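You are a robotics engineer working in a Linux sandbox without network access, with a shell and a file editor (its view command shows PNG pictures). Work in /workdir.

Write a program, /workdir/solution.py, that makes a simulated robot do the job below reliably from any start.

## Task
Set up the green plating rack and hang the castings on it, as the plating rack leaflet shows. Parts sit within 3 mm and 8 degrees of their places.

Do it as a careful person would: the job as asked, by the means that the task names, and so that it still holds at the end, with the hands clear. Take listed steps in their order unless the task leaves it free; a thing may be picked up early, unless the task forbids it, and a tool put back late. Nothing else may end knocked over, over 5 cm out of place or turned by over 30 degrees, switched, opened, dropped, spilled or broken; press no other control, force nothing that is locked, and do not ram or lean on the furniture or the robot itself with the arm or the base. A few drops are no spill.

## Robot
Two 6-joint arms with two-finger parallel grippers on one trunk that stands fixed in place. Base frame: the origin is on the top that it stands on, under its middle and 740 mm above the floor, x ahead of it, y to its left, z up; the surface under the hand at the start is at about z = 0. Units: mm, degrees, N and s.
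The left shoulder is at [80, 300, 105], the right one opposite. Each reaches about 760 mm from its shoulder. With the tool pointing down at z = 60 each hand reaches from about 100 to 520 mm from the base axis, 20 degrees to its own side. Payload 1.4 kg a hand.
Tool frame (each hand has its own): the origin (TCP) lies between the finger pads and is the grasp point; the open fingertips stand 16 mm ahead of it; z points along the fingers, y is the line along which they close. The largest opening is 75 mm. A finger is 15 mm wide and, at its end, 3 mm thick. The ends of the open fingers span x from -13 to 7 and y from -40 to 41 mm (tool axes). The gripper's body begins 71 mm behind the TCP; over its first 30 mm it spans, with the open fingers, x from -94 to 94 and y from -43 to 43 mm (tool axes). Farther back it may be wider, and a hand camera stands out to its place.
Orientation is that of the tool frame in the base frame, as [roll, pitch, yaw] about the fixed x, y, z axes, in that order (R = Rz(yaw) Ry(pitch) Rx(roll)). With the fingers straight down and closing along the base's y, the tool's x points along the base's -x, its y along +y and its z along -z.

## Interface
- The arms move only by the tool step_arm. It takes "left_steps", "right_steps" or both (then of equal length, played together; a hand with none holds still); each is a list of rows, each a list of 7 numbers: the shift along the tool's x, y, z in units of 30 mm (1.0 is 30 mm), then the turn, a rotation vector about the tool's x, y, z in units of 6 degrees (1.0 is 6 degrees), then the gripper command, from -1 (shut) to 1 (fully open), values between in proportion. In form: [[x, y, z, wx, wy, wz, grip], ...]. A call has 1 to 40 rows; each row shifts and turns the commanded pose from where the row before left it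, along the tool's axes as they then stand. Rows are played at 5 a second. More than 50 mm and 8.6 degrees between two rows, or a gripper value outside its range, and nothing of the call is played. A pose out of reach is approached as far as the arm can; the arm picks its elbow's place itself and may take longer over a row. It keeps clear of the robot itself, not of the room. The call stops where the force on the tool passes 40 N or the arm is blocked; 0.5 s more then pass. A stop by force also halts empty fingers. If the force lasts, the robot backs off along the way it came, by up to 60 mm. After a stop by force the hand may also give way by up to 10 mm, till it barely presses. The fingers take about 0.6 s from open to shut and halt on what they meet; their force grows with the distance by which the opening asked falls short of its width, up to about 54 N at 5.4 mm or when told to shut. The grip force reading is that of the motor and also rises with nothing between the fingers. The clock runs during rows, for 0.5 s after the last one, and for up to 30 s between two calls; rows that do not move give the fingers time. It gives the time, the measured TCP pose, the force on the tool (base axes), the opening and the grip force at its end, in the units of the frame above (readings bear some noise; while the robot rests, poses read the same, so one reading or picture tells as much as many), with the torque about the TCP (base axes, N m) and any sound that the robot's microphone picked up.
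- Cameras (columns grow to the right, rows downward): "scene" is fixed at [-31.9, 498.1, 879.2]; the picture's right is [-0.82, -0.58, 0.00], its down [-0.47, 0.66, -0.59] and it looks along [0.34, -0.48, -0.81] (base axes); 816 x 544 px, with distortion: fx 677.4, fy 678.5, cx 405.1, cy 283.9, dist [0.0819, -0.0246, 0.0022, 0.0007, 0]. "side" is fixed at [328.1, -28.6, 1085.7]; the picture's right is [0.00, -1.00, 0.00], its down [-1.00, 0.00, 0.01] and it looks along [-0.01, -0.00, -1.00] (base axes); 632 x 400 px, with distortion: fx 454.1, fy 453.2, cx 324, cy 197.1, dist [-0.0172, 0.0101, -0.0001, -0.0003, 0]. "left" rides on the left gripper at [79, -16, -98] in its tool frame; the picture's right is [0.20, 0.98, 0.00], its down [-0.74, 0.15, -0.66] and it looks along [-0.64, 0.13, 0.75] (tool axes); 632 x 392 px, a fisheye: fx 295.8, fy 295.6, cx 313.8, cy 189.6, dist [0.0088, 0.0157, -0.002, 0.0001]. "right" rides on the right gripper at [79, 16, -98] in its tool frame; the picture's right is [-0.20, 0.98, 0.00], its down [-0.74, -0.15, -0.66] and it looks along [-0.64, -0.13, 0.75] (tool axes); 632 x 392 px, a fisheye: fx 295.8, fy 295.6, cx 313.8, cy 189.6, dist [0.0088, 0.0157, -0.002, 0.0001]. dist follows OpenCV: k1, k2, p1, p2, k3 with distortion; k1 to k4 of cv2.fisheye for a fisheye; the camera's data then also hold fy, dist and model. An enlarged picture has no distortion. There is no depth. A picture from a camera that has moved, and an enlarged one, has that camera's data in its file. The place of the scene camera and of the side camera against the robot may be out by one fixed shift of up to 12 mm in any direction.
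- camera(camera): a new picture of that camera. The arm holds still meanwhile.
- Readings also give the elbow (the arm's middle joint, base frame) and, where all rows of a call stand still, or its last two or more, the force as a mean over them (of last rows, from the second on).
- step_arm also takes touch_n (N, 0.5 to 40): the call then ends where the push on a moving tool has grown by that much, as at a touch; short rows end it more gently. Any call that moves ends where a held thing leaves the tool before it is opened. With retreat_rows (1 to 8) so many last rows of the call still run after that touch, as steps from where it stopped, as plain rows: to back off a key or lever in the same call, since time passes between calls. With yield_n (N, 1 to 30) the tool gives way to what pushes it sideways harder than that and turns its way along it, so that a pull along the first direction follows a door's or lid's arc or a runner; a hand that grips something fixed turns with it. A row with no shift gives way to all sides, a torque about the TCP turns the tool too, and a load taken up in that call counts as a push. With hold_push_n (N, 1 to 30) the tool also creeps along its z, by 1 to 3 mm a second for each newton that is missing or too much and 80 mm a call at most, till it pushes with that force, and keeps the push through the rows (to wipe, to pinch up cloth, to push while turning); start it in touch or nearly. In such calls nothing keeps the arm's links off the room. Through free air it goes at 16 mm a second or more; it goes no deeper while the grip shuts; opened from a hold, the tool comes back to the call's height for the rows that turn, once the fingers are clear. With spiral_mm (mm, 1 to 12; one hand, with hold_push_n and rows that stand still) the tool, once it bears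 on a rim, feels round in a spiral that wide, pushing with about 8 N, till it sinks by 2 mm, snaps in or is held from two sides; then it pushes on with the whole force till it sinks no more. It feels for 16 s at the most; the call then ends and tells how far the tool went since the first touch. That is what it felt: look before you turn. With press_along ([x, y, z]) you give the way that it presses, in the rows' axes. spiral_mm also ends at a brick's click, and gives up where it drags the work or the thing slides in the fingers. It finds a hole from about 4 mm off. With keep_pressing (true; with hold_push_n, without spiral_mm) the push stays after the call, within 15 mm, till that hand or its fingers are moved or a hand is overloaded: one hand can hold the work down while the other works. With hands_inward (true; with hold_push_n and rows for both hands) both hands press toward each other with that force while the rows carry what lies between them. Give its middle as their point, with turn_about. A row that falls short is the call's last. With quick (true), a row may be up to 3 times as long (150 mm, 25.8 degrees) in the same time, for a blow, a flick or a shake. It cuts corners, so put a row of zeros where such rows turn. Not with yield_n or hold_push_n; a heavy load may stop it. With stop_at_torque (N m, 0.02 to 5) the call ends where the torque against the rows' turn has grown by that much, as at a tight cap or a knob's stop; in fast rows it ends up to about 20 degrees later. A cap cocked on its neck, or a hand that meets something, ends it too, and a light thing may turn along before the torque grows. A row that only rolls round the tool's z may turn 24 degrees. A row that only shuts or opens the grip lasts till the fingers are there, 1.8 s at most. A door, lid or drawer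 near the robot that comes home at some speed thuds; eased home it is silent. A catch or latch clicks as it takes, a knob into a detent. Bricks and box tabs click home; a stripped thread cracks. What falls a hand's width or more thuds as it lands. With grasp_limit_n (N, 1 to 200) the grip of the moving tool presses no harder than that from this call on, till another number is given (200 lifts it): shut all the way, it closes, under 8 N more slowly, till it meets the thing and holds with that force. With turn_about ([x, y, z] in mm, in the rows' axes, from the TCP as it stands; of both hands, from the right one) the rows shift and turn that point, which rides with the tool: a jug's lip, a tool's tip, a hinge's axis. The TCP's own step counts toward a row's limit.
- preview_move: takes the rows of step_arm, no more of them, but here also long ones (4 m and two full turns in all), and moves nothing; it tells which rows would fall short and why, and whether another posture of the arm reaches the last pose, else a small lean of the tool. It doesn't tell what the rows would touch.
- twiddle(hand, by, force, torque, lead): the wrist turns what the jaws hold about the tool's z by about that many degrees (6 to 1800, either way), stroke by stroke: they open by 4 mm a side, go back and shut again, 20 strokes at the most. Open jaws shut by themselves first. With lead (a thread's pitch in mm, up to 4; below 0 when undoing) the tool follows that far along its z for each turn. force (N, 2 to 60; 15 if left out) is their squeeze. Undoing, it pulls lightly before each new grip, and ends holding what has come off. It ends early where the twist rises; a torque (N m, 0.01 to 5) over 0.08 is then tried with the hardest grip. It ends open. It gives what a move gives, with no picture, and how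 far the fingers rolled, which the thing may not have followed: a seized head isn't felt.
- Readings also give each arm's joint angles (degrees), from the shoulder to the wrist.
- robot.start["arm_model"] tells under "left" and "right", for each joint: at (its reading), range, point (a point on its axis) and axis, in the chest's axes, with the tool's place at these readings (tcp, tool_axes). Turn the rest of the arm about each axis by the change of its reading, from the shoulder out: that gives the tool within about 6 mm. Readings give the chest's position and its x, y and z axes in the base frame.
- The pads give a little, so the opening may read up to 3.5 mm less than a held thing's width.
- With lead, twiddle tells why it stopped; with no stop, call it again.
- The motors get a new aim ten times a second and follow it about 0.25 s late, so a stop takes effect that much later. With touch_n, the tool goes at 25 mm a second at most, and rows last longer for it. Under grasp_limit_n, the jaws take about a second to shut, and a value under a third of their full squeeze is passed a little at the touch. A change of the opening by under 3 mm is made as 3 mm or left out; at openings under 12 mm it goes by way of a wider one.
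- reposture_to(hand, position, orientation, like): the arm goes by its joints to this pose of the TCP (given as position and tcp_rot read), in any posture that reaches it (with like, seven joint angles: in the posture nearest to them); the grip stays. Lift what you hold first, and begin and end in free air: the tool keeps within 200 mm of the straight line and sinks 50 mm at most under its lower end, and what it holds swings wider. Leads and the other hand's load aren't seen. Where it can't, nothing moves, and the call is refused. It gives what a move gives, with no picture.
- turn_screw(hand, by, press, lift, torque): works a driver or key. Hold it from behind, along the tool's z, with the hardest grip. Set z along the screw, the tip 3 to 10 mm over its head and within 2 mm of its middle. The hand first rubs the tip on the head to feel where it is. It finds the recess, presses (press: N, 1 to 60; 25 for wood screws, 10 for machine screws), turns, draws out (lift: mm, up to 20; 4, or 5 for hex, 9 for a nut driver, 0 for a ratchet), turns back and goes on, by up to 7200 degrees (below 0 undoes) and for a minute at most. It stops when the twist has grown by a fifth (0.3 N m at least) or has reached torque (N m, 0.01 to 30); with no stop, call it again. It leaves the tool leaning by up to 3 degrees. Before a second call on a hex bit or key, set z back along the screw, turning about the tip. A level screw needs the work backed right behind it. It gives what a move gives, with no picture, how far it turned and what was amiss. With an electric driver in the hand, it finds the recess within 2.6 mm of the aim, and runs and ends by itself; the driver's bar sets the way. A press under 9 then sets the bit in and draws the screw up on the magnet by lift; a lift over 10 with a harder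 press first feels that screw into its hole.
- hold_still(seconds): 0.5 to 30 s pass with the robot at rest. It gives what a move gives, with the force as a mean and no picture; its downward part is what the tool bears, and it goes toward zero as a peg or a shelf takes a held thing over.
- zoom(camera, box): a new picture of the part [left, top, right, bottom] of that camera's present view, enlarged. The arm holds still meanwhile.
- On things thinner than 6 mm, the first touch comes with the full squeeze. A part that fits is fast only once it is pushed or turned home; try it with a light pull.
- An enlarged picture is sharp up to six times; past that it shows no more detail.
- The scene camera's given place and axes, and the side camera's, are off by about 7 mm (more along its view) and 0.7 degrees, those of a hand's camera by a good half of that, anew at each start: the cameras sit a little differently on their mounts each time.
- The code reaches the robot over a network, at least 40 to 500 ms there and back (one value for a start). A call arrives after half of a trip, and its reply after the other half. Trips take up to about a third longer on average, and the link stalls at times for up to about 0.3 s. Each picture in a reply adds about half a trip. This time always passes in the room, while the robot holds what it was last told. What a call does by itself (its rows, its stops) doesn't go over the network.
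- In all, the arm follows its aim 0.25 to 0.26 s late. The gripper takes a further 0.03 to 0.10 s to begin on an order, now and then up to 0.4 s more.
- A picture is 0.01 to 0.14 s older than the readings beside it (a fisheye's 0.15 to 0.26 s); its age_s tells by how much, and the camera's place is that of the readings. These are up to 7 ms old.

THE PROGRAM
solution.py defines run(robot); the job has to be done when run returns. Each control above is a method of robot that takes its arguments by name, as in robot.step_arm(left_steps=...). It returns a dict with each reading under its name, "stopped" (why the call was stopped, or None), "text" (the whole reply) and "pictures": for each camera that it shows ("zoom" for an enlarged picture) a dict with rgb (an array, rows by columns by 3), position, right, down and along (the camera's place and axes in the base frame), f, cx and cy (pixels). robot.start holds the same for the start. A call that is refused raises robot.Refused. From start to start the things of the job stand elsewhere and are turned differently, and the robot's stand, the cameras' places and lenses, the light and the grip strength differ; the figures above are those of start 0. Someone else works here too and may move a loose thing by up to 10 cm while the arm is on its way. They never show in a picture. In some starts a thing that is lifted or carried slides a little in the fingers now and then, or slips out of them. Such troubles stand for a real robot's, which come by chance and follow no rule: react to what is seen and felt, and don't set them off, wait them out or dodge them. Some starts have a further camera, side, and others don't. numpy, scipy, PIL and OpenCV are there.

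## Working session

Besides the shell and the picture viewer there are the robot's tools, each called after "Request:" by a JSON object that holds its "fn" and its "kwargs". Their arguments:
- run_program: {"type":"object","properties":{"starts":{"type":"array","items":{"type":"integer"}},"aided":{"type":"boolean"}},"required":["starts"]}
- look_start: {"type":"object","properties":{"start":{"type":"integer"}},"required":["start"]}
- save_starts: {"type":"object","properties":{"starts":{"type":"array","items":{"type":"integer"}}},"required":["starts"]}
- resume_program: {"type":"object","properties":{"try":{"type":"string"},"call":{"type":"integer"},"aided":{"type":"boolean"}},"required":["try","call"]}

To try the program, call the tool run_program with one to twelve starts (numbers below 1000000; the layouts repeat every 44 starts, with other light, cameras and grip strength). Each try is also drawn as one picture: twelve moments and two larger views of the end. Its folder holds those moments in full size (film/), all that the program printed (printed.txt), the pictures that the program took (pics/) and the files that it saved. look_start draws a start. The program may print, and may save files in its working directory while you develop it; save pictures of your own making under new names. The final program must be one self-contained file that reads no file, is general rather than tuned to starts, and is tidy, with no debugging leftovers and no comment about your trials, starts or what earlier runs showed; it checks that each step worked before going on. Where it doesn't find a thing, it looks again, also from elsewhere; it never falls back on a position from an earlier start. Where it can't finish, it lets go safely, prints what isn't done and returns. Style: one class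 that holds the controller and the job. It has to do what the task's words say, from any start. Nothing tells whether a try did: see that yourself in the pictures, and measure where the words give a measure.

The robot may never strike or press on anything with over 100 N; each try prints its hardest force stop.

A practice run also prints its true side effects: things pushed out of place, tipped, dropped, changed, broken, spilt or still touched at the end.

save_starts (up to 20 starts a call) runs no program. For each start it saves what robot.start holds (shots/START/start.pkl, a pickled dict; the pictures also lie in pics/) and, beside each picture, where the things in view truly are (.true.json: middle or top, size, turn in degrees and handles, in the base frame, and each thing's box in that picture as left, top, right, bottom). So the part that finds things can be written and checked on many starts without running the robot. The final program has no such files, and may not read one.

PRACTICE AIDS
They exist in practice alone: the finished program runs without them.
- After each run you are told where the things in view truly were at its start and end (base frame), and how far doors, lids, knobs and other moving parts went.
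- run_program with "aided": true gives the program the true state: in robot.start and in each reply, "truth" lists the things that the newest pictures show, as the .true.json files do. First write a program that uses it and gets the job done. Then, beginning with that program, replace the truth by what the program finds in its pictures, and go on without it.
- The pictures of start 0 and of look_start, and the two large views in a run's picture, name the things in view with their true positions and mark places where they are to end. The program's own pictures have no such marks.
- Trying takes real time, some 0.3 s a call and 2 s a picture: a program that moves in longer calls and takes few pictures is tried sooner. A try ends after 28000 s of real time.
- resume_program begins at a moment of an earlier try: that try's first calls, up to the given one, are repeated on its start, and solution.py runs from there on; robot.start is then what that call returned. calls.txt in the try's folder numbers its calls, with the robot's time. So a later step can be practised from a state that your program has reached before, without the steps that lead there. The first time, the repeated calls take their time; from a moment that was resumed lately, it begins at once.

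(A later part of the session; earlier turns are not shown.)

View /workdir/m.png

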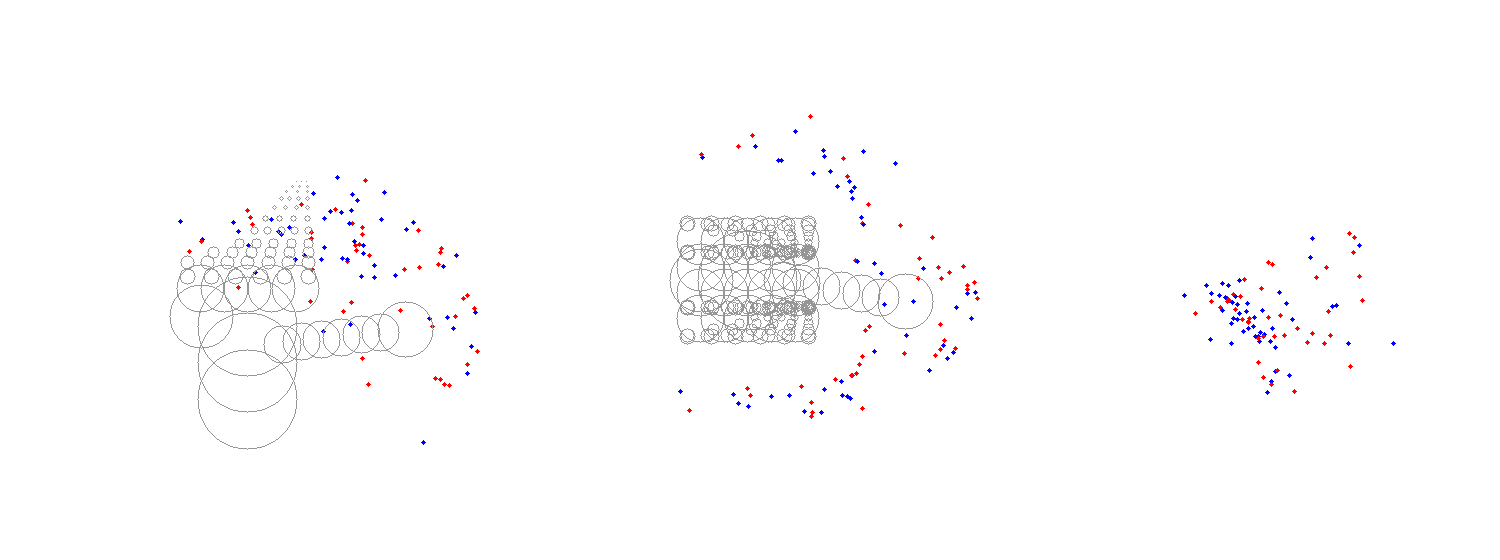

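```bash
cd /workdir && cat > x.py <<'E'
from dv import *
import re,collections
from scipy.optimize import least_squares
P=pickle.load(open('runs/020_start0/probe.pkl','rb'))
B=[];Fr=[]
for mode,side,qs,qo,g,t in P:
    m=re.search(r"(\w+) hand would fall short: row (\d+).*?meet (.*?);",t)
    if 'short' in t and not m: continue
    if m and (m[1]=='left')!=(side>0):
        m=re.search(r"(%s) hand would fall short: row (\d+).*?meet (.*?);"%('left' if side>0 else 'right'),t)
        if not m: continue
    r=int(m[2])-1 if m else 40
    if r<8: continue
    if mode<2: qo=PARKED
    if m: B.append((side,chain(side,(qs[r]+qs[r-1])/2),chain(-side,qo),mode,norm(chain(side,qs[r])[-1][:3,3]-chain(side,qs[r-1])[-1][:3,3])))
    Fr+=[(side,chain(side,q),chain(-side,qo),mode,0) for q in qs[6:r][::-12][:2]]
def pack(S): return [np.array([s[k] for s in S]) for k in range(5)]
B,Fr=pack(B),pack(Fr)
names='hx0 hz0 hx1 hz1 hr0 hr1 cx cy cz cr wr fr0 fr1 fr2 fo ur footr shr mx mr mr0 bx bz by br'.split()
p0=np.array([-44,-166,-15,-5,50,50,88,18,-108,15,40,40,40,40,-60,40,45,45,0,20,40,-44,-74,30,30.])
def balls(F,side,p):
    d=dict(zip(names,p));n=len(F);ap=lambda k,v:(F[:,k,:3,:3]@np.broadcast_to(v,(n,3))[...,None])[...,0]+F[:,k,:3,3];at=F[:,:,:3,3]
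    def seg(a,b,r0,r1,m): return [np.c_[a+(b-a)*k,np.full(n,r0+(r1-r0)*k)] for k in np.linspace(0,1,m)]
    hand=seg(ap(6,[d['hx0'],0,d['hz0']]),ap(6,[d['hx1'],0,d['hz1']]),d['hr0'],d['hr1'],7)+seg(*[ap(6,np.c_[np.full(n,d['cx']),-d['cy']*side,np.full(n,d['cz'])])]*2,d['cr'],d['cr'],1)
    hand+=seg(ap(6,[d['bx'],d['by'],d['bz']]),ap(6,[d['bx'],-d['by'],d['bz']]),d['br'],d['br'],3)
    e=ap(2,[d['fo'],0,50]);fore=seg(at[:,3],at[:,4],d['wr'],d['wr'],3)+seg(e,at[:,3],d['fr1'],d['fr2'],7)+seg(at[:,2],e,d['fr0'],d['fr1'],3)
    up=seg(at[:,1],at[:,2],d['shr'],d['ur'],9)+seg(at[:,0]*[1,1,.2],at[:,0]*[1,1,.7],d['footr'],d['footr'],3)
    return [np.stack(x,1) for x in (hand,fore,up)]
def dist(a,b): return (norm(a[:,:,None,:3]-b[:,None,:,:3],axis=-1)-a[:,:,None,3]-b[:,None,:,3]).min((1,2))
def gaps(S,p):
    d=dict(zip(names,p));side,F,Fo,mode,_=S;h,f,u=balls(F,side,p);o=np.concatenate(balls(Fo,-side,p),1);al=np.concatenate([h,f,u],1)
    mast=np.array([[d['mx'],0,z,d['mr0'] if z<60 else d['mr']] for z in range(0,600,20)])[None]
    return np.array([dist(h,u),dist(al,mast),dist(al,o)])
def res(p): return np.r_[gaps(B,p).min(0),np.minimum(gaps(Fr,p).min(0),0),(p-p0)/8]
r=least_squares(res,p0,loss='soft_l1',f_scale=6,max_nfev=25,diff_step=None);p=r.x;print(dict(zip(names,p.round().astype(int).tolist())))
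g=gaps(B,p);f=gaps(Fr,p)
for k in range(3):
    s=g.argmin(0)==k;print(k,s.sum(),np.percentile(g[k,s],[0,5,25,50,75,90,95,98,100]).round(),'free',np.percentile(f[k],[0,1,2,5]).round(),'step',np.percentile(B[4][s],[50,95]).round())
E
time python3 x.py
```

```text
{'hx0': -45, 'hz0': -108, 'hx1': -26, 'hz1': -62, 'hr0': 9, 'hr1': 52, 'cx': 87, 'cy': 17, 'cz': -110, 'cr': 3, 'wr': 65, 'fr0': 42, 'fr1': 73, 'fr2': -4, 'fo': -101, 'ur': 14, 'footr': 42, 'shr': 60, 'mx': -12, 'mr': -14, 'mr0': 81, 'bx': -112, 'bz': -71, 'by': 126, 'br': -32}
0 104 [-33. -14.  -3.   1.   6.  15.  27.  34.  36.] free [-30.  -2.   0.   7.] step [6. 9.]
1 82 [-25. -15.  -4.   7.  21.  29.  35.  39.  51.] free [-33.  -6.  -1.  13.] step [7. 9.]
2 142 [-40. -18.  -5.   4.  15.  30.  44.  47.  57.] free [-33.  -9.  -4.   8.] step [16. 21.]
real	1m4.871s
user	1m0.384s
sys	0m6.304s
```

```bash
cd /workdir && cat > x2.py <<'E'
from dv import *
import re,collections
P=pickle.load(open('runs/020_start0/probe.pkl','rb'))
im=np.full((520,1500,3),255,np.uint8)
def draw(o,p,c,r=2): cv2.circle(im,(int(o[0]+1.5*p[0]),int(o[1]-1.5*p[1])),int(r),c,-1)
Fp=[];Bp=[]
for mode,side,qs,qo,g,t in P:
    if mode==2: continue
    m=re.search(r"(\w+) hand would fall short: row (\d+).*?meet (.*?);",t)
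    if 'short' in t and not m: continue
    r=int(m[2])-1 if m else 40
    if r<8: continue
    h=hand_balls(side,round(37.5*(1+g)))
    for q in qs[6:r][::-3][:4]:
        F=chain(side,q);H=apply(F[-1],h[:,:3]);Fp.append(np.c_[apply(inv(F[0]),H)*[1,side,1],h[:,3],H*[1,side,1],np.arange(len(h))])
Fp=np.vstack(Fp)
for x in Fp[(abs(Fp[:,1])<40)&(Fp[:,0]<190)]: draw((60,330),x[[0,2]],(200,200,200) if x[3]>15 else (0,0,255),1.5*(x[3] if x[3]>15 else 1))
for x in Fp[(abs(Fp[:,2]+10)<40)&(Fp[:,0]<190)&(abs(Fp[:,1])<150)]: draw((520,260),x[[0,1]],(200,200,200) if x[3]>15 else (0,0,255),1.5*(x[3] if x[3]>15 else 1))
for x in Fp[(np.hypot(Fp[:,4],Fp[:,5])<150)&(Fp[:,6]<330)]: draw((1000,510),[np.hypot(x[4],x[5]),x[6]],(200,200,200) if x[3]>15 else (0,0,255),1.5*(x[3] if x[3]>15 else 1))
for o in((60,330),(520,260),(1000,510)):
    cv2.circle(im,o,75,(255,0,0));cv2.circle(im,o,2,(255,0,0))
cv2.imwrite('m.png',im)
E
python3 x2.py
```

```text
(no output)
```

View /workdir/m.png

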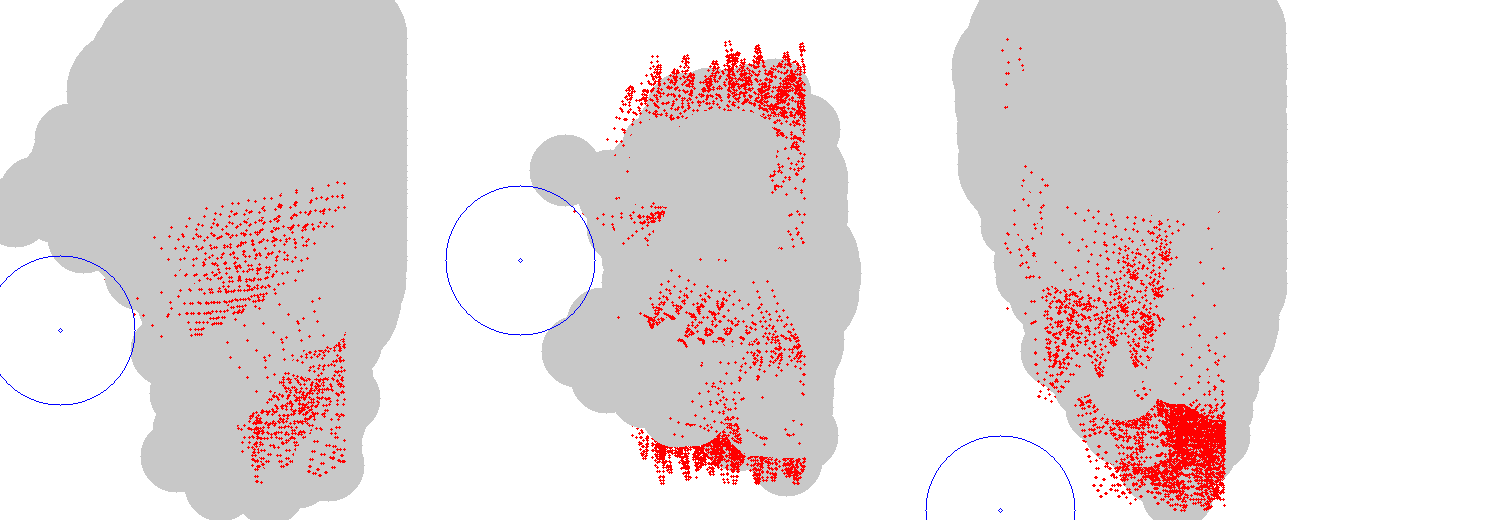

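```bash
cd /workdir && cat > x2.py <<'E'
from dv import *
import re,collections
P=pickle.load(open('runs/020_start0/probe.pkl','rb'))
S=[]
for mode,side,qs,qo,g,t in P:
    if mode!=0: continue
    m=re.search(r"(\w+) hand would fall short: row (\d+).*?meet (.*?);",t)
    if not m or int(m[2])<9: continue
    r=int(m[2])-1;q=(qs[r]+qs[r-1])/2;F=chain(side,q);T=inv(F[-1]);S.append((side,q,F,g,apply(T,F[1][:3,3]),apply(T,F[0][:3,3]*[1,1,.3]),T[:3,:3]@UP))
    H=hand_balls(side,round(37.5*(1+g)));L=link_balls(F)[:10];d=cdist(apply(F[-1],H[:,:3]),L[:,:3])-H[:,3:]-50
    if d.min()>12 or d.min()<-17: print(round(d.min()),side,g,q.round().astype(int),'sh',S[-1][4].round().astype(int),'up',S[-1][6].round(1),'tcp',apply(inv(F[0]),F[-1][:3,3]).round().astype(int))
E
python3 x2.py | sort -n | sed 's/ \+/ /g'
```

```text
-29 -1 0.2 [ 27 -55 136 76 3 6] sh [ 68 -6 -16] up [-0.4 0. -0.9] tcp [89 -3 12]
-29 -1 0.2 [-22 -46 133 72 -3 -11] sh [ 94 18 -19] up [-0.4 -0. -0.9] tcp [117 1 16]
-26 -1 -0.4 [-11 -30 130 81 1 -8] sh [70 20 6] up [ 0. -0. -1.] tcp [ 92 -10 6]
-23 1 0.2 [-46 -48 134 70 0 -1] sh [ 99 1 -25] up [-0.4 -0. -0.9] tcp [121 0 17]
-21 1 0.2 [-72 -32 134 64 1 14] sh [117 -37 -44] up [-0.2 0. -1. ] tcp [150 8 -13]
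-19 -1 -0.4 [-14 -37 134 71 -1 -21] sh [ 89 47 -25] up [-0.2 -0.1 -1. ] tcp [123 -12 -3]
-19 1 -0.4 [ 10 -52 134 65 -1 -1] sh [118 1 -40] up [-0.6 0. -0.8] tcp [141 1 31]
-19 1 -0.4 [ 47 -56 140 63 -11 -15] sh [ 99 18 -56] up [-0.6 0. -0.8] tcp [133 19 10]
-18 1 -0.4 [ 8 -57 137 62 -8 -9] sh [115 10 -54] up [-0.6 0. -0.8] tcp [143 16 30]
12 1 -0.4 [-79 -36 149 55 -18 -62] sh [ 36 101 -93] up [-0.4 -0. -0.9] tcp [142 14 -71]
13 1 -0.4 [ 3 -35 141 70 -9 105] sh [ -92 -108 -43] up [ 0.2 0. -1. ] tcp [150 68 -23]
13 1 -0.4 [ 39 -34 140 72 0 -111] sh [-82 105 -35] up [ 0. -0. -1.] tcp [148 -40 -30]
13 1 -0.4 [ 21 -40 136 82 -8 76] sh [-44 -91 -9] up [ 0.1 0.1 -1. ] tcp [98 65 3]
14 -1 -0.4 [ 23 -40 134 78 -1 52] sh [ 26 -90 -10] up [-0.1 0.1 -1. ] tcp [107 36 3]
14 -1 -0.4 [ 68 -33 137 79 8 -65] sh [-23 97 -16] up [ 0.2 -0. -1. ] tcp [ 98 -64 -12]
14 1 -0.4 [ 45 -40 137 75 13 79] sh [ 10 -102 -27] up [-0.2 0.1 -1. ] tcp [125 4 -15]
15 -1 -0.4 [ 42 -42 139 76 5 -87] sh [-51 103 -27] up [ 0.1 -0.1 -1. ] tcp [122 -59 -8]
15 -1 0.2 [ -84 -31 146 75 -59 -102] sh [ 42 98 -104] up [-0.9 -0. -0.5] tcp [106 121 -16]
17 -1 -0.4 [106 -33 151 58 44 85] sh [ 20 -108 -109] up [-0.7 0. -0.7] tcp [134 -84 -63]
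19 -1 -0.4 [-59 -37 132 82 -2 55] sh [ 12 -89 5] up [-0. 0.1 -1. ] tcp [99 42 12]
19 -1 0.2 [-97 -31 137 66 -7 42] sh [ 53 -107 -44] up [-0. 0.2 -1. ] tcp [135 49 -24]
19 1 -0.4 [-109 -63 160 38 -55 -41] sh [ 57 63 -153] up [-0.9 -0. -0.4] tcp [148 120 -10]
22 1 -0.4 [-83 -27 138 71 -4 61] sh [ 9 -113 -32] up [ 0.1 0. -1. ] tcp [123 49 -32]
25 -1 -0.4 [ 52 -47 160 14 3 3] sh [ 103 -10 -202] up [-0.8 0. -0.6] tcp [244 -8 -36]
25 -1 -0.4 [ 92 -28 139 72 29 102] sh [ -3 -124 -50] up [-0.5 0. -0.9] tcp [140 -43 -40]
25 1 0.2 [ 72 -41 151 47 50 65] sh [ 52 -107 -132] up [-0.8 0.1 -0.6] tcp [ 162 -102 -30]
33 1 -0.4 [ -79 -27 135 77 -17 -110] sh [-40 121 -21] up [-0.3 -0. -1. ] tcp [145 10 -30]
36 -1 -0.4 [-94 -18 139 60 -8 33] sh [ 80 -97 -63] up [ 0.1 0.1 -1. ] tcp [139 46 -60]
36 1 -0.4 [-80 -24 145 56 -19 -80] sh [ 9 137 -85] up [-0.3 -0. -0.9] tcp [161 13 -76]
```

```bash
cd /workdir && cat > x2.py <<'E'
from dv import *
import re,collections
P=pickle.load(open('runs/020_start0/probe.pkl','rb'))
def bulk(side,q,r1,r2,r3):
    F=chain(side,q);h=np.array([[x,y,z,r1] for x,y,z in[(-44,-45,-75),(-44,45,-75),(-15,-30,-35),(-15,30,-35),(-5,-25,0),(-5,25,0),(-70,0,-75),(-10,0,-80),(-44,0,-120),(-44,0,-166)]]+[[88,-18*side,-108,r2],[45,-9*side,-112,r2]])
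    L=link_balls(F);L[:,3]=r3;return np.c_[apply(F[-1],h[:,:3]),h[:,3]],L
def bg(a,b): return (cdist(a[:,:3],b[:,:3])-a[:,3:]-b[:,3]).min()
for par in((40,15,50),(50,15,50),(35,20,50),(45,25,45)):
  R={0:[],1:[],2:[]};Fr={0:[],1:[],2:[]}
  for mode,side,qs,qo,g,t in P:
    m=re.search(r"(%s) hand would fall short: row (\d+).*?meet (.*?);"%('left' if side>0 else 'right'),t)
    if 'short' in t and not m: continue
    r=int(m[2])-1 if m else 39
    if r<8: continue
    H,L=bulk(side,(qs[r]+qs[r-1])/2 if m else qs[r],*par)
    d=bg(np.vstack([H,L]),np.vstack(bulk(-side,qo,*par))) if mode==2 else min(bg(np.vstack([H,L[-3:]]),L[:10]),bg(np.vstack([H,L[10:]]),MAST[:6]))
    (R if m else Fr)[mode].append(d)
  print(par,*[str(np.percentile(R[k],[0,10,50,90,97,100]).round()) for k in R])
E
python3 x2.py
```

```text
(40, 15, 50) [-36. -23.  -9.   4.  23.  34.] [-52. -36. -13.  22.  43.  91.] [-76. -37.  -7.  31.  45. 152.]
(50, 15, 50) [-46. -33. -14.  -0.  18.  34.] [-62. -46. -23.  12.  33.  91.] [-96. -50. -16.  18.  44. 132.]
(35, 20, 50) [-31. -19.  -9.   9.  24.  34.] [-47. -31. -10.  27.  48.  86.] [-66. -32.  -0.  36.  44. 162.]
(45, 25, 45) [-36. -23. -12.   4.  21.  29.] [-57. -41. -17.  17.  38.  81.] [-86. -48. -10.  24.  40. 142.]
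```

```bash
cd /workdir && ./lg.sh 19.3 | grep identify | tail -8 | cut -c1-100; cat dv.py | cut -c1-260; python3 v.py r19.3 s260 "identify ring"
```

```text
[49] fit#38 identify hook v28scene .27 n52 [203.7 208.5 6.4 66.3]
[51] fit#44 identify bar v30side .98 n238 [325.6 331.3 8.8 91.3]
[52] fit#45 identify bar v31side .99 n238 [359 389.6 8.9 98.3]
[53] fit#46 identify bar v32side .98 n229 [232.1 278 8.9 91.9]
[54] fit#47 identify ring v33side .63 n76 [168.1 764.9 11.8 24.]
[54] fit#48 identify hook v33side .44 n55 [164 773.7 6.5 -92.4]
[55] fit#49 identify ring v34side .31 n100 [175.4 195.4 11.7 68.1]
[55] fit#50 identify hook v34side .95 n165 [174.7 195.8 6.8 67.9]
import pickle,json,glob,time,sys
open('/tmp/all.py','w').write(''.join(open(f).read() for f in sorted(glob.glob('/workdir/src/p*.py'))));exec(compile(open('/tmp/all.py').read(),'/tmp/all.py','exec'))
np.set_printoptions(suppress=True,linewidth=200,precision=2)
def mkview(p,C=None,k=1):
    if C is None:
        R=np.array([p['right'],p['down'],p['along']]).T;u,_,v=np.linalg.svd(R);C=frame(*p['position']);C[:3,:3]=u@v
    rgb=p['rgb'] if k==1 else cv2.resize(p['rgb'],None,fx=k,fy=k,interpolation=cv2.INTER_AREA)
    return Bag(rgb=rgb,f=p['f']*k,centre=(np.array([p['cx'],p['cy']])+.5)*k-.5,pose=C,cache={},hidden=np.zeros(rgb.shape[:2],np.uint8))
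def over(v,items,size=420,crop=True,hidden=None,txt=''):
    hd=v.hidden if hidden is None else hidden
    U=[outline(v,s,T,hd)[1] for s,T in items];h,w=v.rgb.shape[:2];lo=np.zeros(2);n=max(h,w)
    if crop and items:
        a=np.clip(project(v,apply(items[0][1],items[0][0].hulls.reshape(-1,3))),0,[w,h]);n=min(n,np.ptp(a,axis=0).max()*1.35+16);lo=(a.min(0)+a.max(0)-n)/2
    z=size/n;g=(255*(v.rgb[...,::-1]/255.)**.7).astype(np.uint8);g[...,0][hd>0]=g[...,0][hd>0]*.7+60
    im=cv2.warpAffine(g,np.array([[z,0,-z*lo[0]],[0,z,-z*lo[1]]]),(size,size if crop and items else int(h*z)),flags=cv2.INTER_CUBIC)
    for u in U:
        for x in u: cv2.circle(im,tuple(((x-lo)*z*8).round().astype(int)),6,(255,0,255),-1,16,3)
    cv2.putText(im,txt,(2,12),0,.42,(0,255,255));return im
def tile(ims,n):
    h=max(i.shape[0] for i in ims);w=max(i.shape[1] for i in ims);M=np.zeros((h*((len(ims)+n-1)//n),w*n,3),np.uint8)
    for k,i in enumerate(ims): M[k//n*h:k//n*h+i.shape[0],k%n*w:k%n*w+i.shape[1]]=i
    return M
def show(ims,n=4): cv2.imwrite('/workdir/m.png',tile(ims,n))
def rpyT(p,r): T=frame(*p);T[:3,:3]=Rotation.from_euler('xyz',r,degrees=True).as_matrix();return T
def undist(p,f=None,size=None,c=None):
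    K=np.array([[p['f'],0,p['cx']],[0,p['fy'],p['cy']],[0,0,1]]);f=f or p['f'];size=size or p['rgb'].shape[1::-1];c=c or (p['cx'],p['cy'])
    N=np.array([[f,0,c[0]],[0,f,c[1]],[0,0,1.]]);D=np.array(p['dist'],float)
    m=(cv2.fisheye if len(D)==4 else cv2).initUndistortRectifyMap(K,D,np.eye(3),N,size,cv2.CV_32FC1)
    return dict(p,rgb=cv2.remap(p['rgb'],*m,cv2.INTER_CUBIC),f=f,cx=c[0],cy=c[1])
def bundle(build,P,sig,obs,iters=4,reach=4):
    """obs: Bag(v,T,T0,cov); shape parameters refined by comparing outlines"""
    from scipy.spatial import cKDTree
    P=np.array(P,float);P0=P.copy()
    for it in range(iters):
        S=build(P);Ss=[build(P+.3*e) for e in np.eye(len(P))];H=np.diag(1/np.square(sig));g=H@(P0-P);sc=[]
        for o in obs:
            r=fit(o.v,S,o.T0,o.cov,o.v.hidden,start=o.T,reaches=(7,5,4,3));o.T=r.pose;sc.append(r.score)
            X,u,m=outline(o.v,S,o.T,o.v.hidden);d,ok=nearest_edges(o.v,S.colour,u,m,reach);X,u,m,d=X[ok],u[ok],m[ok],d[ok]
            A=[]
            for s in Ss:
                _,u2,m2=outline(o.v,s,o.T,o.v.hidden);k=cKDTree(np.c_[u2,5*m2]).query(np.c_[u,5*m])[1];A.append(np.clip(((u2[k]-u)*m2[k]).sum(1),-3,3)/.3)
            A=np.array(A).T;B=sensitivity(o.v,o.T,X,m);w=1/(1+(d/1.5)**2)/2;Pi=inv(o.cov)
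            Hb=inv(B.T@(B*w[:,None])+Pi);C=A.T@(B*w[:,None]);H+=A.T@(A*w[:,None])-C@Hb@C.T;g+=A.T@(w*d)-C@Hb@(B.T@(w*d)-Pi@twist(inv(o.T0)@o.T))
        P+=np.linalg.solve(H,g)*.8;print(it,round(np.mean(sc),3),P)
    return P
```

View /workdir/m.png

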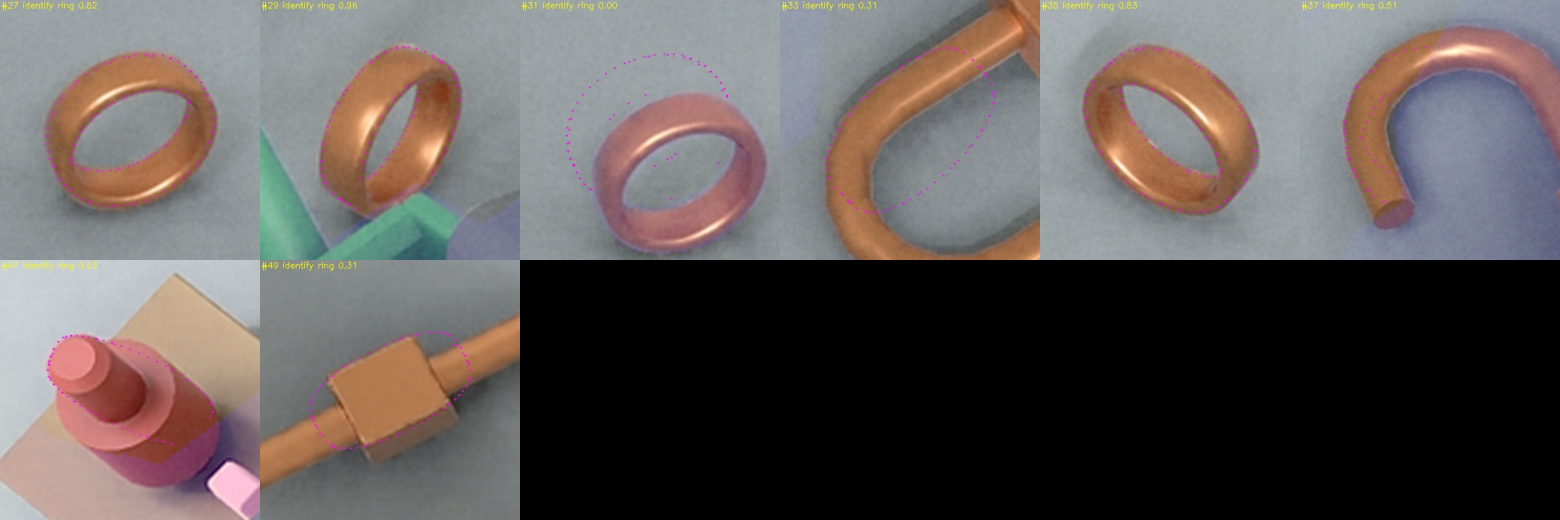

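```bash
cd /workdir && cp -r src old/src_019 && cat > e1.py <<'E'
from ed import *
# walls
rep("MAP_LOW, MAP_HIGH, MAP_CELL =","REACH = np.array([7., 7, 6, 4, 4, 2.5])  # mm for a degree of each joint\nHOME_GROUND = CORNERS[::2, :2] * [400, 385] + [140, 0]  # what the arms cover at the start\nMAP_LOW, MAP_HIGH, MAP_CELL =")
rep("        reach = np.array([7., 7, 6, 4, 4, 2.5])  # mm for a degree of each joint\n","")
rep("cdist(nodes * reach, nodes * reach)","cdist(nodes * REACH, nodes * REACH)")
rep("norm((q - end) * reach)","norm((q - end) * REACH)")
rep("        self.clutter_tall = np.zeros(self.clutter_depth.shape, bool)\n","""        self.clutter_tall = np.zeros(self.clutter_depth.shape, bool)
        self.table = np.zeros(self.clutter_depth.shape, bool)
        self.walls = ConvexHull(HOME_GROUND).equations
        self.arm_room = 30.
""")
rep("in_step=False, way_out=[])","in_step=False, way_out=[], body_room=12., bumps=[])")
rep("""            if reply['stopped'] or 'short' in reply['text']:
                arm.in_step = False
                raise Setback(f"the {arm.name} arm stopped: {reply['stopped'] or 'a row fell short'}")
""","""            if reply['stopped'] or 'leant' in reply['text']:
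                arm.bumps.append(arm.q)
            if reply['stopped'] or 'short' in reply['text']:
                arm.in_step, self.busy = False, None
                if 'other arm' in reply['text']:
                    self.arm_room = min(self.arm_room + 12, 66)
                if "robot's body" in reply['text']:
                    arm.body_room = max(arm.body_room, self.body_gap(arm, arm.q) + 8)
                raise Setback(f"the {arm.name} arm stopped: {reply['stopped'] or 'a row fell short'}")
""")
rep("self.body_balls(arm, arm.q, self.tool_pose(arm), 50, 0) for arm in arms])","self.body_balls(arm, arm.q, self.tool_pose(arm), 75, 0) for arm in arms])")
rep("(balls[:, 3] < 1)] + [0, 0, 0, 32]])","(balls[:, 3] < 1) | (balls[:, 3] > 6)] + [0, 0, 0, self.arm_room]])")
rep("(balls[:, 3] > 15) | (balls[:, 3] < 1) | (balls[:, 3] > 6)","(balls[:, 3] < 1) | (balls[:, 3] > 6)")
rep("""    def clutter_gap(self""","""    def body_gap(self, arm, q):
        \"\"\"The distance from the open hand to its own foot and upper arm, to the mast's foot and to former bumps.\"\"\"
        frames = chain(arm.side, q)
        hand, own = self.body_balls(arm, q, frames[-1], 75, -3), np.vstack([link_balls(frames)[:10], MAST[:4]])
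        return min([(cdist(hand[:, :3], own[:, :3]) - hand[:, 3:] - own[:, 3]).min()]
                   + [norm((q - bump) * REACH) / 2 - 10 for bump in arm.bumps])

    def clutter_gap(self""")
rep("""        gap = min(enough, (balls[:, 2] - balls[:, 3]).min(), self.clutter_gap(balls, cautious))
""","""        sides = -balls[:, :2] @ self.walls[:, :2].T - self.walls[:, 2]
        gap = min(enough, (np.minimum(balls[:, 2], sides.min(1)) - balls[:, 3]).min(), self.clutter_gap(balls, cautious))
""")
rep("to the table, the things on it and the balls","to the table, the walls, the things about and the balls")
rep("        return self.gap(balls, others, [arm.held], 16., cautious)","        return self.gap(balls, others, [arm.held], min(16., self.body_gap(arm, q) + 10 - arm.body_room), cautious)")
rep("self.solve(arm, tool), tool, 50) + [0, 0, 0, 50]])","self.solve(arm, tool), tool, 75) + [0, 0, 0, self.arm_room + 18]])")
rep("""        \"\"\"Maps where no fixed camera sees the bare table: leaflets, walls and whatever else stands about.\"\"\"""",
"""        \"\"\"Maps where no fixed camera sees the bare table, and takes walls to stand all round what is seen of it.\"\"\"""")
rep("""        clutter = cv2.morphologyEx((taken & ~bare)""","""        self.table = ndimage.binary_opening(bare, np.ones((5, 5)))
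        self.walls = ConvexHull(np.vstack([HOME_GROUND, cells[self.table][:, :2]])).equations
        clutter = cv2.morphologyEx((taken & ~bare)""")
rep("        self.table = np.zeros(self.clutter_depth.shape, bool)\n","")
rep("""        self.table = ndimage.binary_opening(bare, np.ones((5, 5)))
        self.walls = ConvexHull(np.vstack([HOME_GROUND, cells[self.table][:, :2]])).equations""","""        table = cells[ndimage.binary_opening(bare, np.ones((5, 5)))][:, :2]
        self.walls = ConvexHull(np.vstack([HOME_GROUND, table])).equations""")
rep("np.isin(labels, labels[inside > 36])[tuple(nearest)]","np.isin(labels, labels[inside > 36])[tuple(nearest)] & (cells[..., 0] > 130)")
rep("""            wides = {name: self.wide_views(name) for name in names if name in self.fixed}
            for wide, in wides.values():
                wide.bare, wide.taken = table_and_clutter(wide)
                wide.known = wide.hidden.copy()
                self.overviews = self.overviews[-5:] + [wide]
""","""            wides = {name: [self.overview(name)] for name in names if name in self.fixed}
""")
rep("""    def survey(self):""","""    def overview(self, name):
        \"\"\"A fixed camera's whole view, which is kept for the map.\"\"\"
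        wide = self.wide_views(name)[0]
        wide.bare, wide.taken = table_and_clutter(wide)
        wide.known = wide.hidden.copy()
        self.overviews = self.overviews[-5:] + [wide]
        return wide

    def survey(self):""")
rep("""        self.find_rack()
        self.things.append(self.rack)""","""        for name in self.fixed:
            self.overview(name)
        self.map_walls()
        self.find_rack()
        self.things.append(self.rack)""")
span("    def map_clutter(self):","        clutter = cv2.morphologyEx((taken",'''    def map_walls(self):
        """Takes walls to stand all round what the fixed cameras see of the table; gives the cells where they see it."""
        bare = np.any([sample(np.uint8(view.bare), project(view, MAP_CELLS)) > 0 for view in self.overviews], 0)
        table = MAP_CELLS[ndimage.binary_opening(bare, np.ones((5, 5)))][:, :2]
        self.walls = ConvexHull(np.vstack([HOME_GROUND, table])).equations
        return bare

    def map_clutter(self):
        """Maps where no fixed camera sees the bare table: leaflets, walls and whatever else stands about."""
        bare = self.map_walls()
        taken = np.zeros_like(bare)
        for view in self.overviews:
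            paint(view, [CORNERS * [88, 128, 5]], self.rack.pose, view.known)
            for thing in self.things:
                view.known |= grown(paint(view, SHAPES[thing.kind].hulls, thing.pose), 4)
            taken |= sample(np.uint8(view.taken & (view.known == 0)), project(view, MAP_CELLS)) > 0
''')
rep("& (cells[..., 0] > 130)","& (MAP_CELLS[..., 0] > 130)")
rep("np.array([800, 800]), 4\n","np.array([800, 800]), 4\nMAP_CELLS = np.mgrid[MAP_LOW[0]:MAP_HIGH[0]:MAP_CELL, MAP_LOW[1]:MAP_HIGH[1]:MAP_CELL, 0:1][..., 0].transpose(1, 2, 0)\n")
# hue
rep("""            blob.gold = green - blue > .56 * (red - blue)
        return found""","""            blob.hue = (green - blue) / (red - blue)
            blob.gold = blob.hue > .56
        return [blob for blob in found if blob.hue > .18]""")
rep("if found.score > .55 and found.count > .6 * whole","if found.score > .62 and found.count > .6 * whole")
# reach
rep("""            path = angles_for(arm.side, np.array(poses)) - offsets
            spare, room, doubtful = leeway(path).min(), 2.5, False
            cost += max(0, 9 - spare) / 3 + max(0, 60 - path[0, 2]) / 12
            if spare < .5 or best and cost >= best.cost:
                continue
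""","""            if best and cost >= best.cost:
                break
            path = angles_for(arm.side, np.array(poses))
            path += self.solve(arm, tool) - path[0]
            spare, room, doubtful = leeway(path).min(), 2.5, False
            if spare < 1:
                continue
            cramped = arm.body_room - min(self.body_gap(arm, angles) for angles in path[[0, -1]])
            cost += max(0, 9 - spare) / 3 + max(0, 65 - path[0, 2]) / 8 + max(0, cramped + 20) / 8
            if cramped > 25 or best and cost >= best.cost:
                continue
""")
rep("TIGHT * (room < 0 or spare < 3)","TIGHT * (room < 0 or spare < 3 or cramped > 0)")
rep("""        now = int(np.argmax([rest[2, :3] @ thing.pose[2, :3] for rest in rests]))
""","""        now = 1 if thing.kind == 'hook' else int(np.argmax([rest[2, :3] @ thing.pose[2, :3] for rest in rests]))
""")
rep("{now if thing.kind == 'hook' else 0, now}","{0, now}")
E
python3 e1.py && cat > x.py <<'E'
from dv import *
class R: pass
ims=[]
for s in range(32):
    r=R();r.start=pickle.load(open(f'shots/{s}/start.pkl','rb'));j=PlatingRackJob(r);o=[]
    for names in (['scene'],list(j.fixed)):
        j.overviews=[]
        for n in names:
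            v=mkview(undist(r.start['pictures'][n]));v.name=n;v.hidden=j.robot_mask(v);v.bare,v.taken=table_and_clutter(v);j.overviews.append(v)
        j.map_walls();W=j.walls
        lim=lambda x,sg:int(min((-(w[0]*x+w[2])/w[1]*sg for w in W if w[1]*sg>1e-6)))
        o.append([lim(0,-1),lim(100,-1),lim(300,-1),lim(0,1),lim(100,1),lim(350,1)])
    print(s,*o)
E
python3 x.py
```

```text
0 [426, 442, 463, 444, 467, 525] [488, 486, 474, 444, 467, 525]
1 [453, 457, 465, 412, 423, 449] [476, 476, 476, 454, 481, 493]
2 [389, 391, 394, 385, 385, 385] [488, 474, 434, 432, 451, 458]
3 [417, 430, 452, 448, 472, 533] [417, 430, 452, 448, 472, 533]
4 [393, 396, 400, 492, 533, 637] [420, 417, 407, 492, 533, 637]
5 [411, 421, 436, 440, 461, 515] [411, 421, 436, 440, 461, 515]
6 [424, 440, 454, 484, 466, 419] [441, 447, 455, 488, 488, 490]
7 [404, 411, 426, 459, 488, 560] [412, 422, 443, 486, 525, 581]
8 [435, 433, 429, 461, 491, 512] [440, 438, 430, 461, 491, 512]
9 [435, 433, 430, 435, 455, 503] [435, 433, 430, 435, 455, 503]
10 [438, 458, 487, 398, 403, 416] [481, 483, 487, 398, 403, 416]
11 [550, 565, 596, 417, 430, 461] [575, 582, 598, 417, 430, 461]
12 [500, 544, 545, 462, 484, 428] [500, 544, 545, 462, 484, 428]
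13 [476, 476, 476, 446, 469, 480] [496, 496, 496, 446, 469, 480]
14 [417, 420, 426, 491, 532, 620] [437, 440, 432, 491, 532, 620]
15 [422, 436, 462, 410, 420, 445] [422, 436, 462, 410, 420, 445]
16 [423, 437, 467, 407, 415, 437] [423, 437, 467, 578, 567, 505]
17 [427, 444, 477, 388, 389, 393] [466, 480, 493, 391, 394, 400]
18 [469, 501, 566, 385, 385, 385] [580, 580, 580, 385, 385, 385]
19 [405, 413, 430, 449, 474, 536] [444, 444, 435, 449, 474, 536]
20 [405, 412, 428, 448, 472, 498] [448, 448, 437, 448, 472, 498]
21 [429, 447, 471, 454, 480, 547] [488, 488, 481, 454, 480, 547]
22 [493, 504, 504, 386, 387, 389] [504, 504, 504, 395, 400, 410]
23 [385, 385, 385, 385, 385, 385] [481, 517, 506, 385, 385, 385]
24 [452, 478, 515, 391, 394, 400] [528, 527, 525, 391, 394, 400]
25 [410, 420, 432, 492, 533, 637] [432, 436, 433, 492, 533, 637]
26 [504, 503, 499, 634, 709, 662] [504, 503, 499, 634, 709, 662]
27 [431, 448, 484, 419, 433, 466] [495, 497, 499, 419, 433, 466]
28 [385, 385, 385, 617, 707, 589] [398, 404, 413, 617, 707, 689]
29 [427, 444, 476, 405, 413, 432] [480, 482, 485, 405, 413, 432]
30 [417, 430, 447, 452, 478, 504] [437, 440, 447, 452, 478, 504]
31 [434, 454, 484, 448, 472, 533] [434, 454, 484, 448, 472, 533]
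```

```bash
cd /workdir && cat > x.py <<'E'
from dv import *
class R: pass
ims=[]
for s in (2,18,22,17,24,10,4,28,23,15,1,29):
    r=R();r.start=pickle.load(open(f'shots/{s}/start.pkl','rb'));j=PlatingRackJob(r)
    for n in j.fixed:
        v=mkview(undist(r.start['pictures'][n]));v.name=n;v.hidden=j.robot_mask(v);v.bare,v.taken=table_and_clutter(v)
        im=v.rgb[...,::-1].copy();im[v.bare,1]=200;im[v.hidden>0]//=3;im[v.taken&(v.hidden==0),2]=230
        ims.append(cv2.resize(im,(264,176),interpolation=cv2.INTER_AREA))
show(ims,6)
E
python3 x.py
```

```text
(no output)
```

View /workdir/m.png

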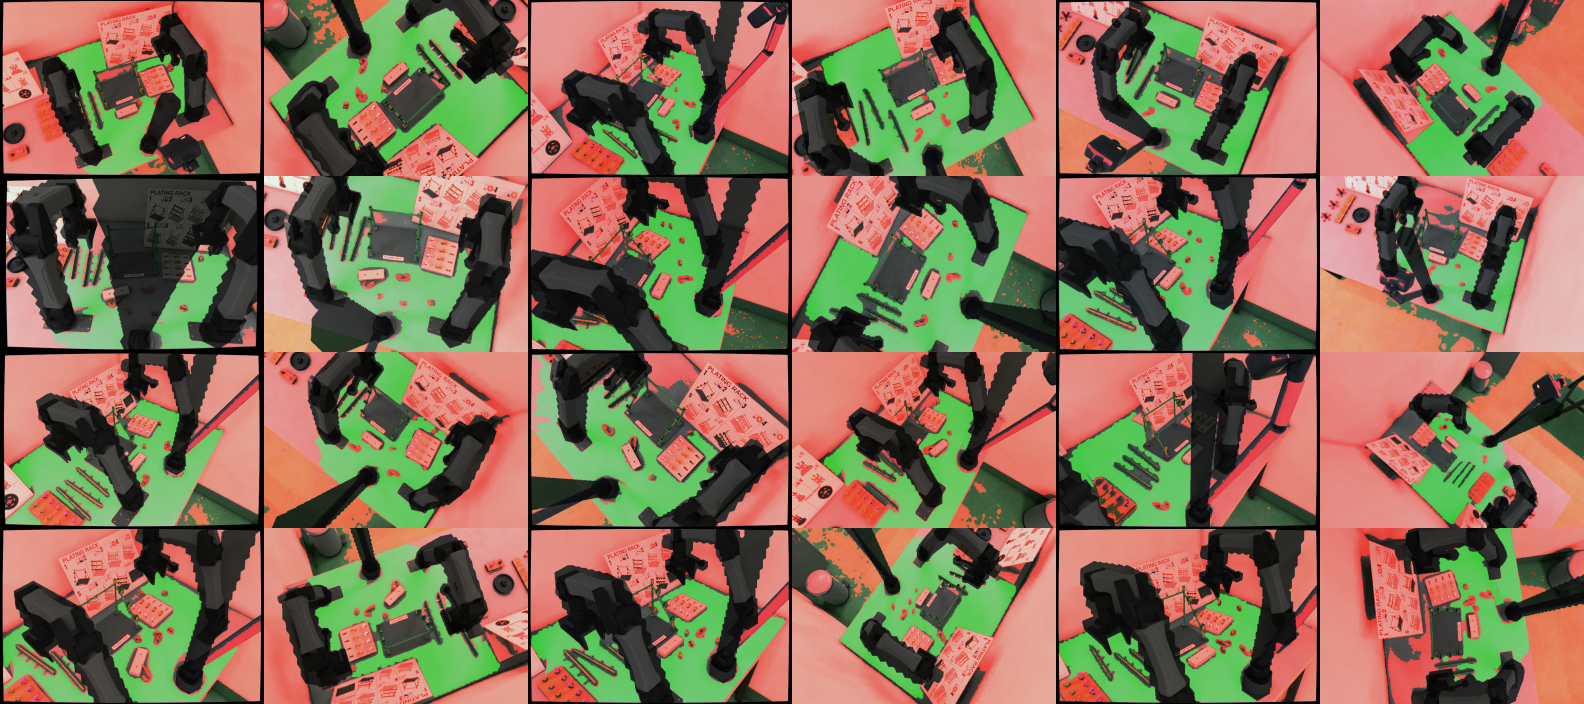

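```bash
cd /workdir && cat > x.py <<'E'
from dv import *
class R: pass
G=np.mgrid[-260:160:4.,0:1,40:900:20.][:,:,0].transpose(1,2,0);acc=np.zeros(G.shape[:2]);cnt=acc+1e-6;rows=[]
for s in range(32):
    r=R();r.start=pickle.load(open(f'shots/{s}/start.pkl','rb'));j=PlatingRackJob(r)
    for n in j.fixed:
        v=mkview(undist(r.start['pictures'][n]));v.name=n;v.hidden=j.robot_mask(v);v.bare,v.taken=table_and_clutter(v)
        sm=cv2.GaussianBlur(np.dstack([tint(v,'pale'),4*tint(v,'copper'),4*tint(v,'green')]),(0,0),1.);off=sm-np.median(sm[v.bare],0)
        at=project(v,G);ok=sample(np.ones(v.bare.shape,np.uint8),at)*(apply(inv(v.pose),G)[...,2]>100);acc+=ok*sample(np.uint8((off[...,1]<-.25)),at);cnt+=ok
        o=[]
        for c,h in(([280,-720,0],[150,60,0]),([60,480,0],[60,50,0]),([-200,200,0],[50,150,0])):
            m=(paint(v,[CORNERS*h+c])>0)&(v.hidden==0)&(v.rgb.min(2)>3);o+=list(np.median(off[m],0)) if m.sum()>200 else [np.nan]*3
        rows.append(o)
sc=acc/cnt
print([(int(G[0,k,2]),int(np.average(G[:,k,0],weights=(sc[:,k]>.75*sc[:,k].max())+1e-9)),round(sc[:,k].max(),1)) for k in range(0,G.shape[1],3)])
print(np.nanpercentile(rows,[0,5,25,50,75,95,100],axis=0))
E
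python3 x.py
```

```text
[(40, -18, np.float64(0.2)), (100, -4, np.float64(0.4)), (160, -22, np.float64(0.5)), (220, -44, np.float64(0.5)), (280, -67, np.float64(0.5)), (340, -87, np.float64(0.6)), (400, -107, np.float64(0.6)), (460, -129, np.float64(0.5)), (520, -149, np.float64(0.6)), (580, -163, np.float64(0.5)), (640, -154, np.float64(0.5)), (700, -147, np.float64(0.4)), (760, -121, np.float64(0.2)), (820, -51, np.float64(0.0)), (880, -51, np.float64(0.0))]
[[-0.32  0.02 -0.16  0.1  -0.03 -0.06 -0.46 -0.13 -0.18]
 [-0.03  0.13 -0.16  0.12 -0.03 -0.05 -0.34 -0.07  0.67]
 [ 0.15  0.18 -0.15  0.17 -0.02 -0.03 -0.2  -0.05  0.89]
 [ 0.2   0.19 -0.13  0.24 -0.02 -0.02 -0.12 -0.04  0.94]
 [ 0.25  0.2   0.03  0.26 -0.01 -0.    0.02 -0.02  1.01]
 [ 0.35  0.21  0.17  0.28 -0.01  0.01  0.1   0.03  1.08]
 [ 0.38  0.21  0.19  0.38 -0.    0.01  0.16  0.25  1.11]]
```

```bash
cd /workdir && cat > e1.py <<'E'
from ed import *
rep("MAST = np.array([[0, 0, z, 48 if z < 60 else 32] for z in range(0, 760, 30)], float)",
"MAST = np.array([[np.interp(z, [90, 570, 760], [0, -168, -120]), 0, z, 48 if z < 60 else 32] for z in range(0, 760, 30)])")
span("    smooth = cv2.GaussianBlur(np.dstack([tint(view, 'pale')","def blobs(",'''    smooth = cv2.GaussianBlur(np.dstack([tint(view, 'pale'), 4 * tint(view, 'copper'), tint(view, 'green')]), (0, 0), 1.)
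    slope = np.sqrt((cv2.Sobel(smooth, -1, 1, 0) ** 2 + cv2.Sobel(smooth, -1, 0, 1) ** 2).sum(-1)) / 8
    near = (paint(view, [CORNERS * [180, 380, 0] + [270, 0, 0]]) > 0) & (view.hidden == 0)
    calm = (slope < max(.011, 1.8 * np.median(slope[near]))) & (view.hidden == 0)
    off = smooth - np.median(smooth[near & calm], 0)
    light, colour = off[..., 0], norm(off[..., 1:], axis=-1)
    labels, count = ndimage.label(ndimage.binary_opening(calm & (colour < .13) & (abs(light) < .42), np.ones((5, 5))))
    typical = np.bincount(labels[(light > -.15) & (colour < .06)], minlength=count + 1)
    table = (typical > 80) & (typical > .25 * np.bincount(labels.ravel()))
    bare = ndimage.binary_dilation(table[labels] & (labels > 0), iterations=2)
    return bare, ~bare & ((light > -.1) | (colour > .1) & (light > -.35))


''')
E
python3 e1.py; cat > x.py <<'E'
from dv import *
class R: pass
ims=[];O=[]
for s in range(32):
    r=R();r.start=pickle.load(open(f'shots/{s}/start.pkl','rb'));j=PlatingRackJob(r);o=[]
    for n in j.fixed:
        v=mkview(undist(r.start['pictures'][n]));v.name=n;v.hidden=j.robot_mask(v);v.bare,v.taken=table_and_clutter(v);j.overviews.append(v)
        im=v.rgb[...,::-1].copy();im[v.bare,1]=200;im[v.hidden>0]//=3;im[v.taken&(v.hidden==0),2]=230
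        if s in (2,18,22,17,24,10,4,28,23): ims.append(cv2.resize(im,(264,176),interpolation=cv2.INTER_AREA))
        j.map_walls();W=j.walls
        lim=lambda x,sg:int(min((-(w[0]*x+w[2])/w[1]*sg for w in W if w[1]*sg>1e-6)))
        o.append([lim(0,-1),lim(300,-1),lim(100,1),lim(350,1)])
    O.append(f'{s}:'+'/'.join(' '.join(map(str,x)) for x in o))
print(' ; '.join(O));show(ims,6)
E
python3 x.py
```

```text
0:460 466 467 525/488 474 740 739 ; 1:427 466 478 543/476 476 607 761 ; 2:481 454 703 728/488 454 703 757 ; 3:442 452 472 533/442 452 755 673 ; 4:393 400 533 637/420 407 796 728 ; 5:413 439 500 581/413 439 796 757 ; 6:431 468 466 419/450 468 488 490 ; 7:432 432 488 560/452 454 525 581 ; 8:424 431 583 721/440 433 696 739 ; 9:409 431 509 596/411 431 796 746 ; 10:438 487 403 416/481 487 796 796 ; 11:482 596 430 461/575 597 430 461 ; 12:500 545 494 432/548 545 547 552 ; 13:476 476 517 609/496 496 523 619 ; 14:417 426 532 620/440 432 796 796 ; 15:456 467 420 445/456 467 796 779 ; 16:473 485 415 437/473 485 569 506 ; 17:468 508 590 724/468 508 626 740 ; 18:574 574 459 511/580 580 597 659 ; 19:405 430 474 536/444 435 629 664 ; 20:435 433 540 648/448 437 540 648 ; 21:491 481 480 547/491 481 772 729 ; 22:493 504 690 778/504 504 796 796 ; 23:688 706 385 385/788 706 788 626 ; 24:528 525 394 400/528 525 394 400 ; 25:436 433 533 637/436 433 796 733 ; 26:504 500 710 730/504 500 736 749 ; 27:482 498 433 466/495 499 796 769 ; 28:385 385 737 620/428 425 737 768 ; 29:488 488 413 432/488 488 488 464 ; 30:452 452 517 609/452 452 708 787 ; 31:484 484 472 533/492 486 564 648
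```

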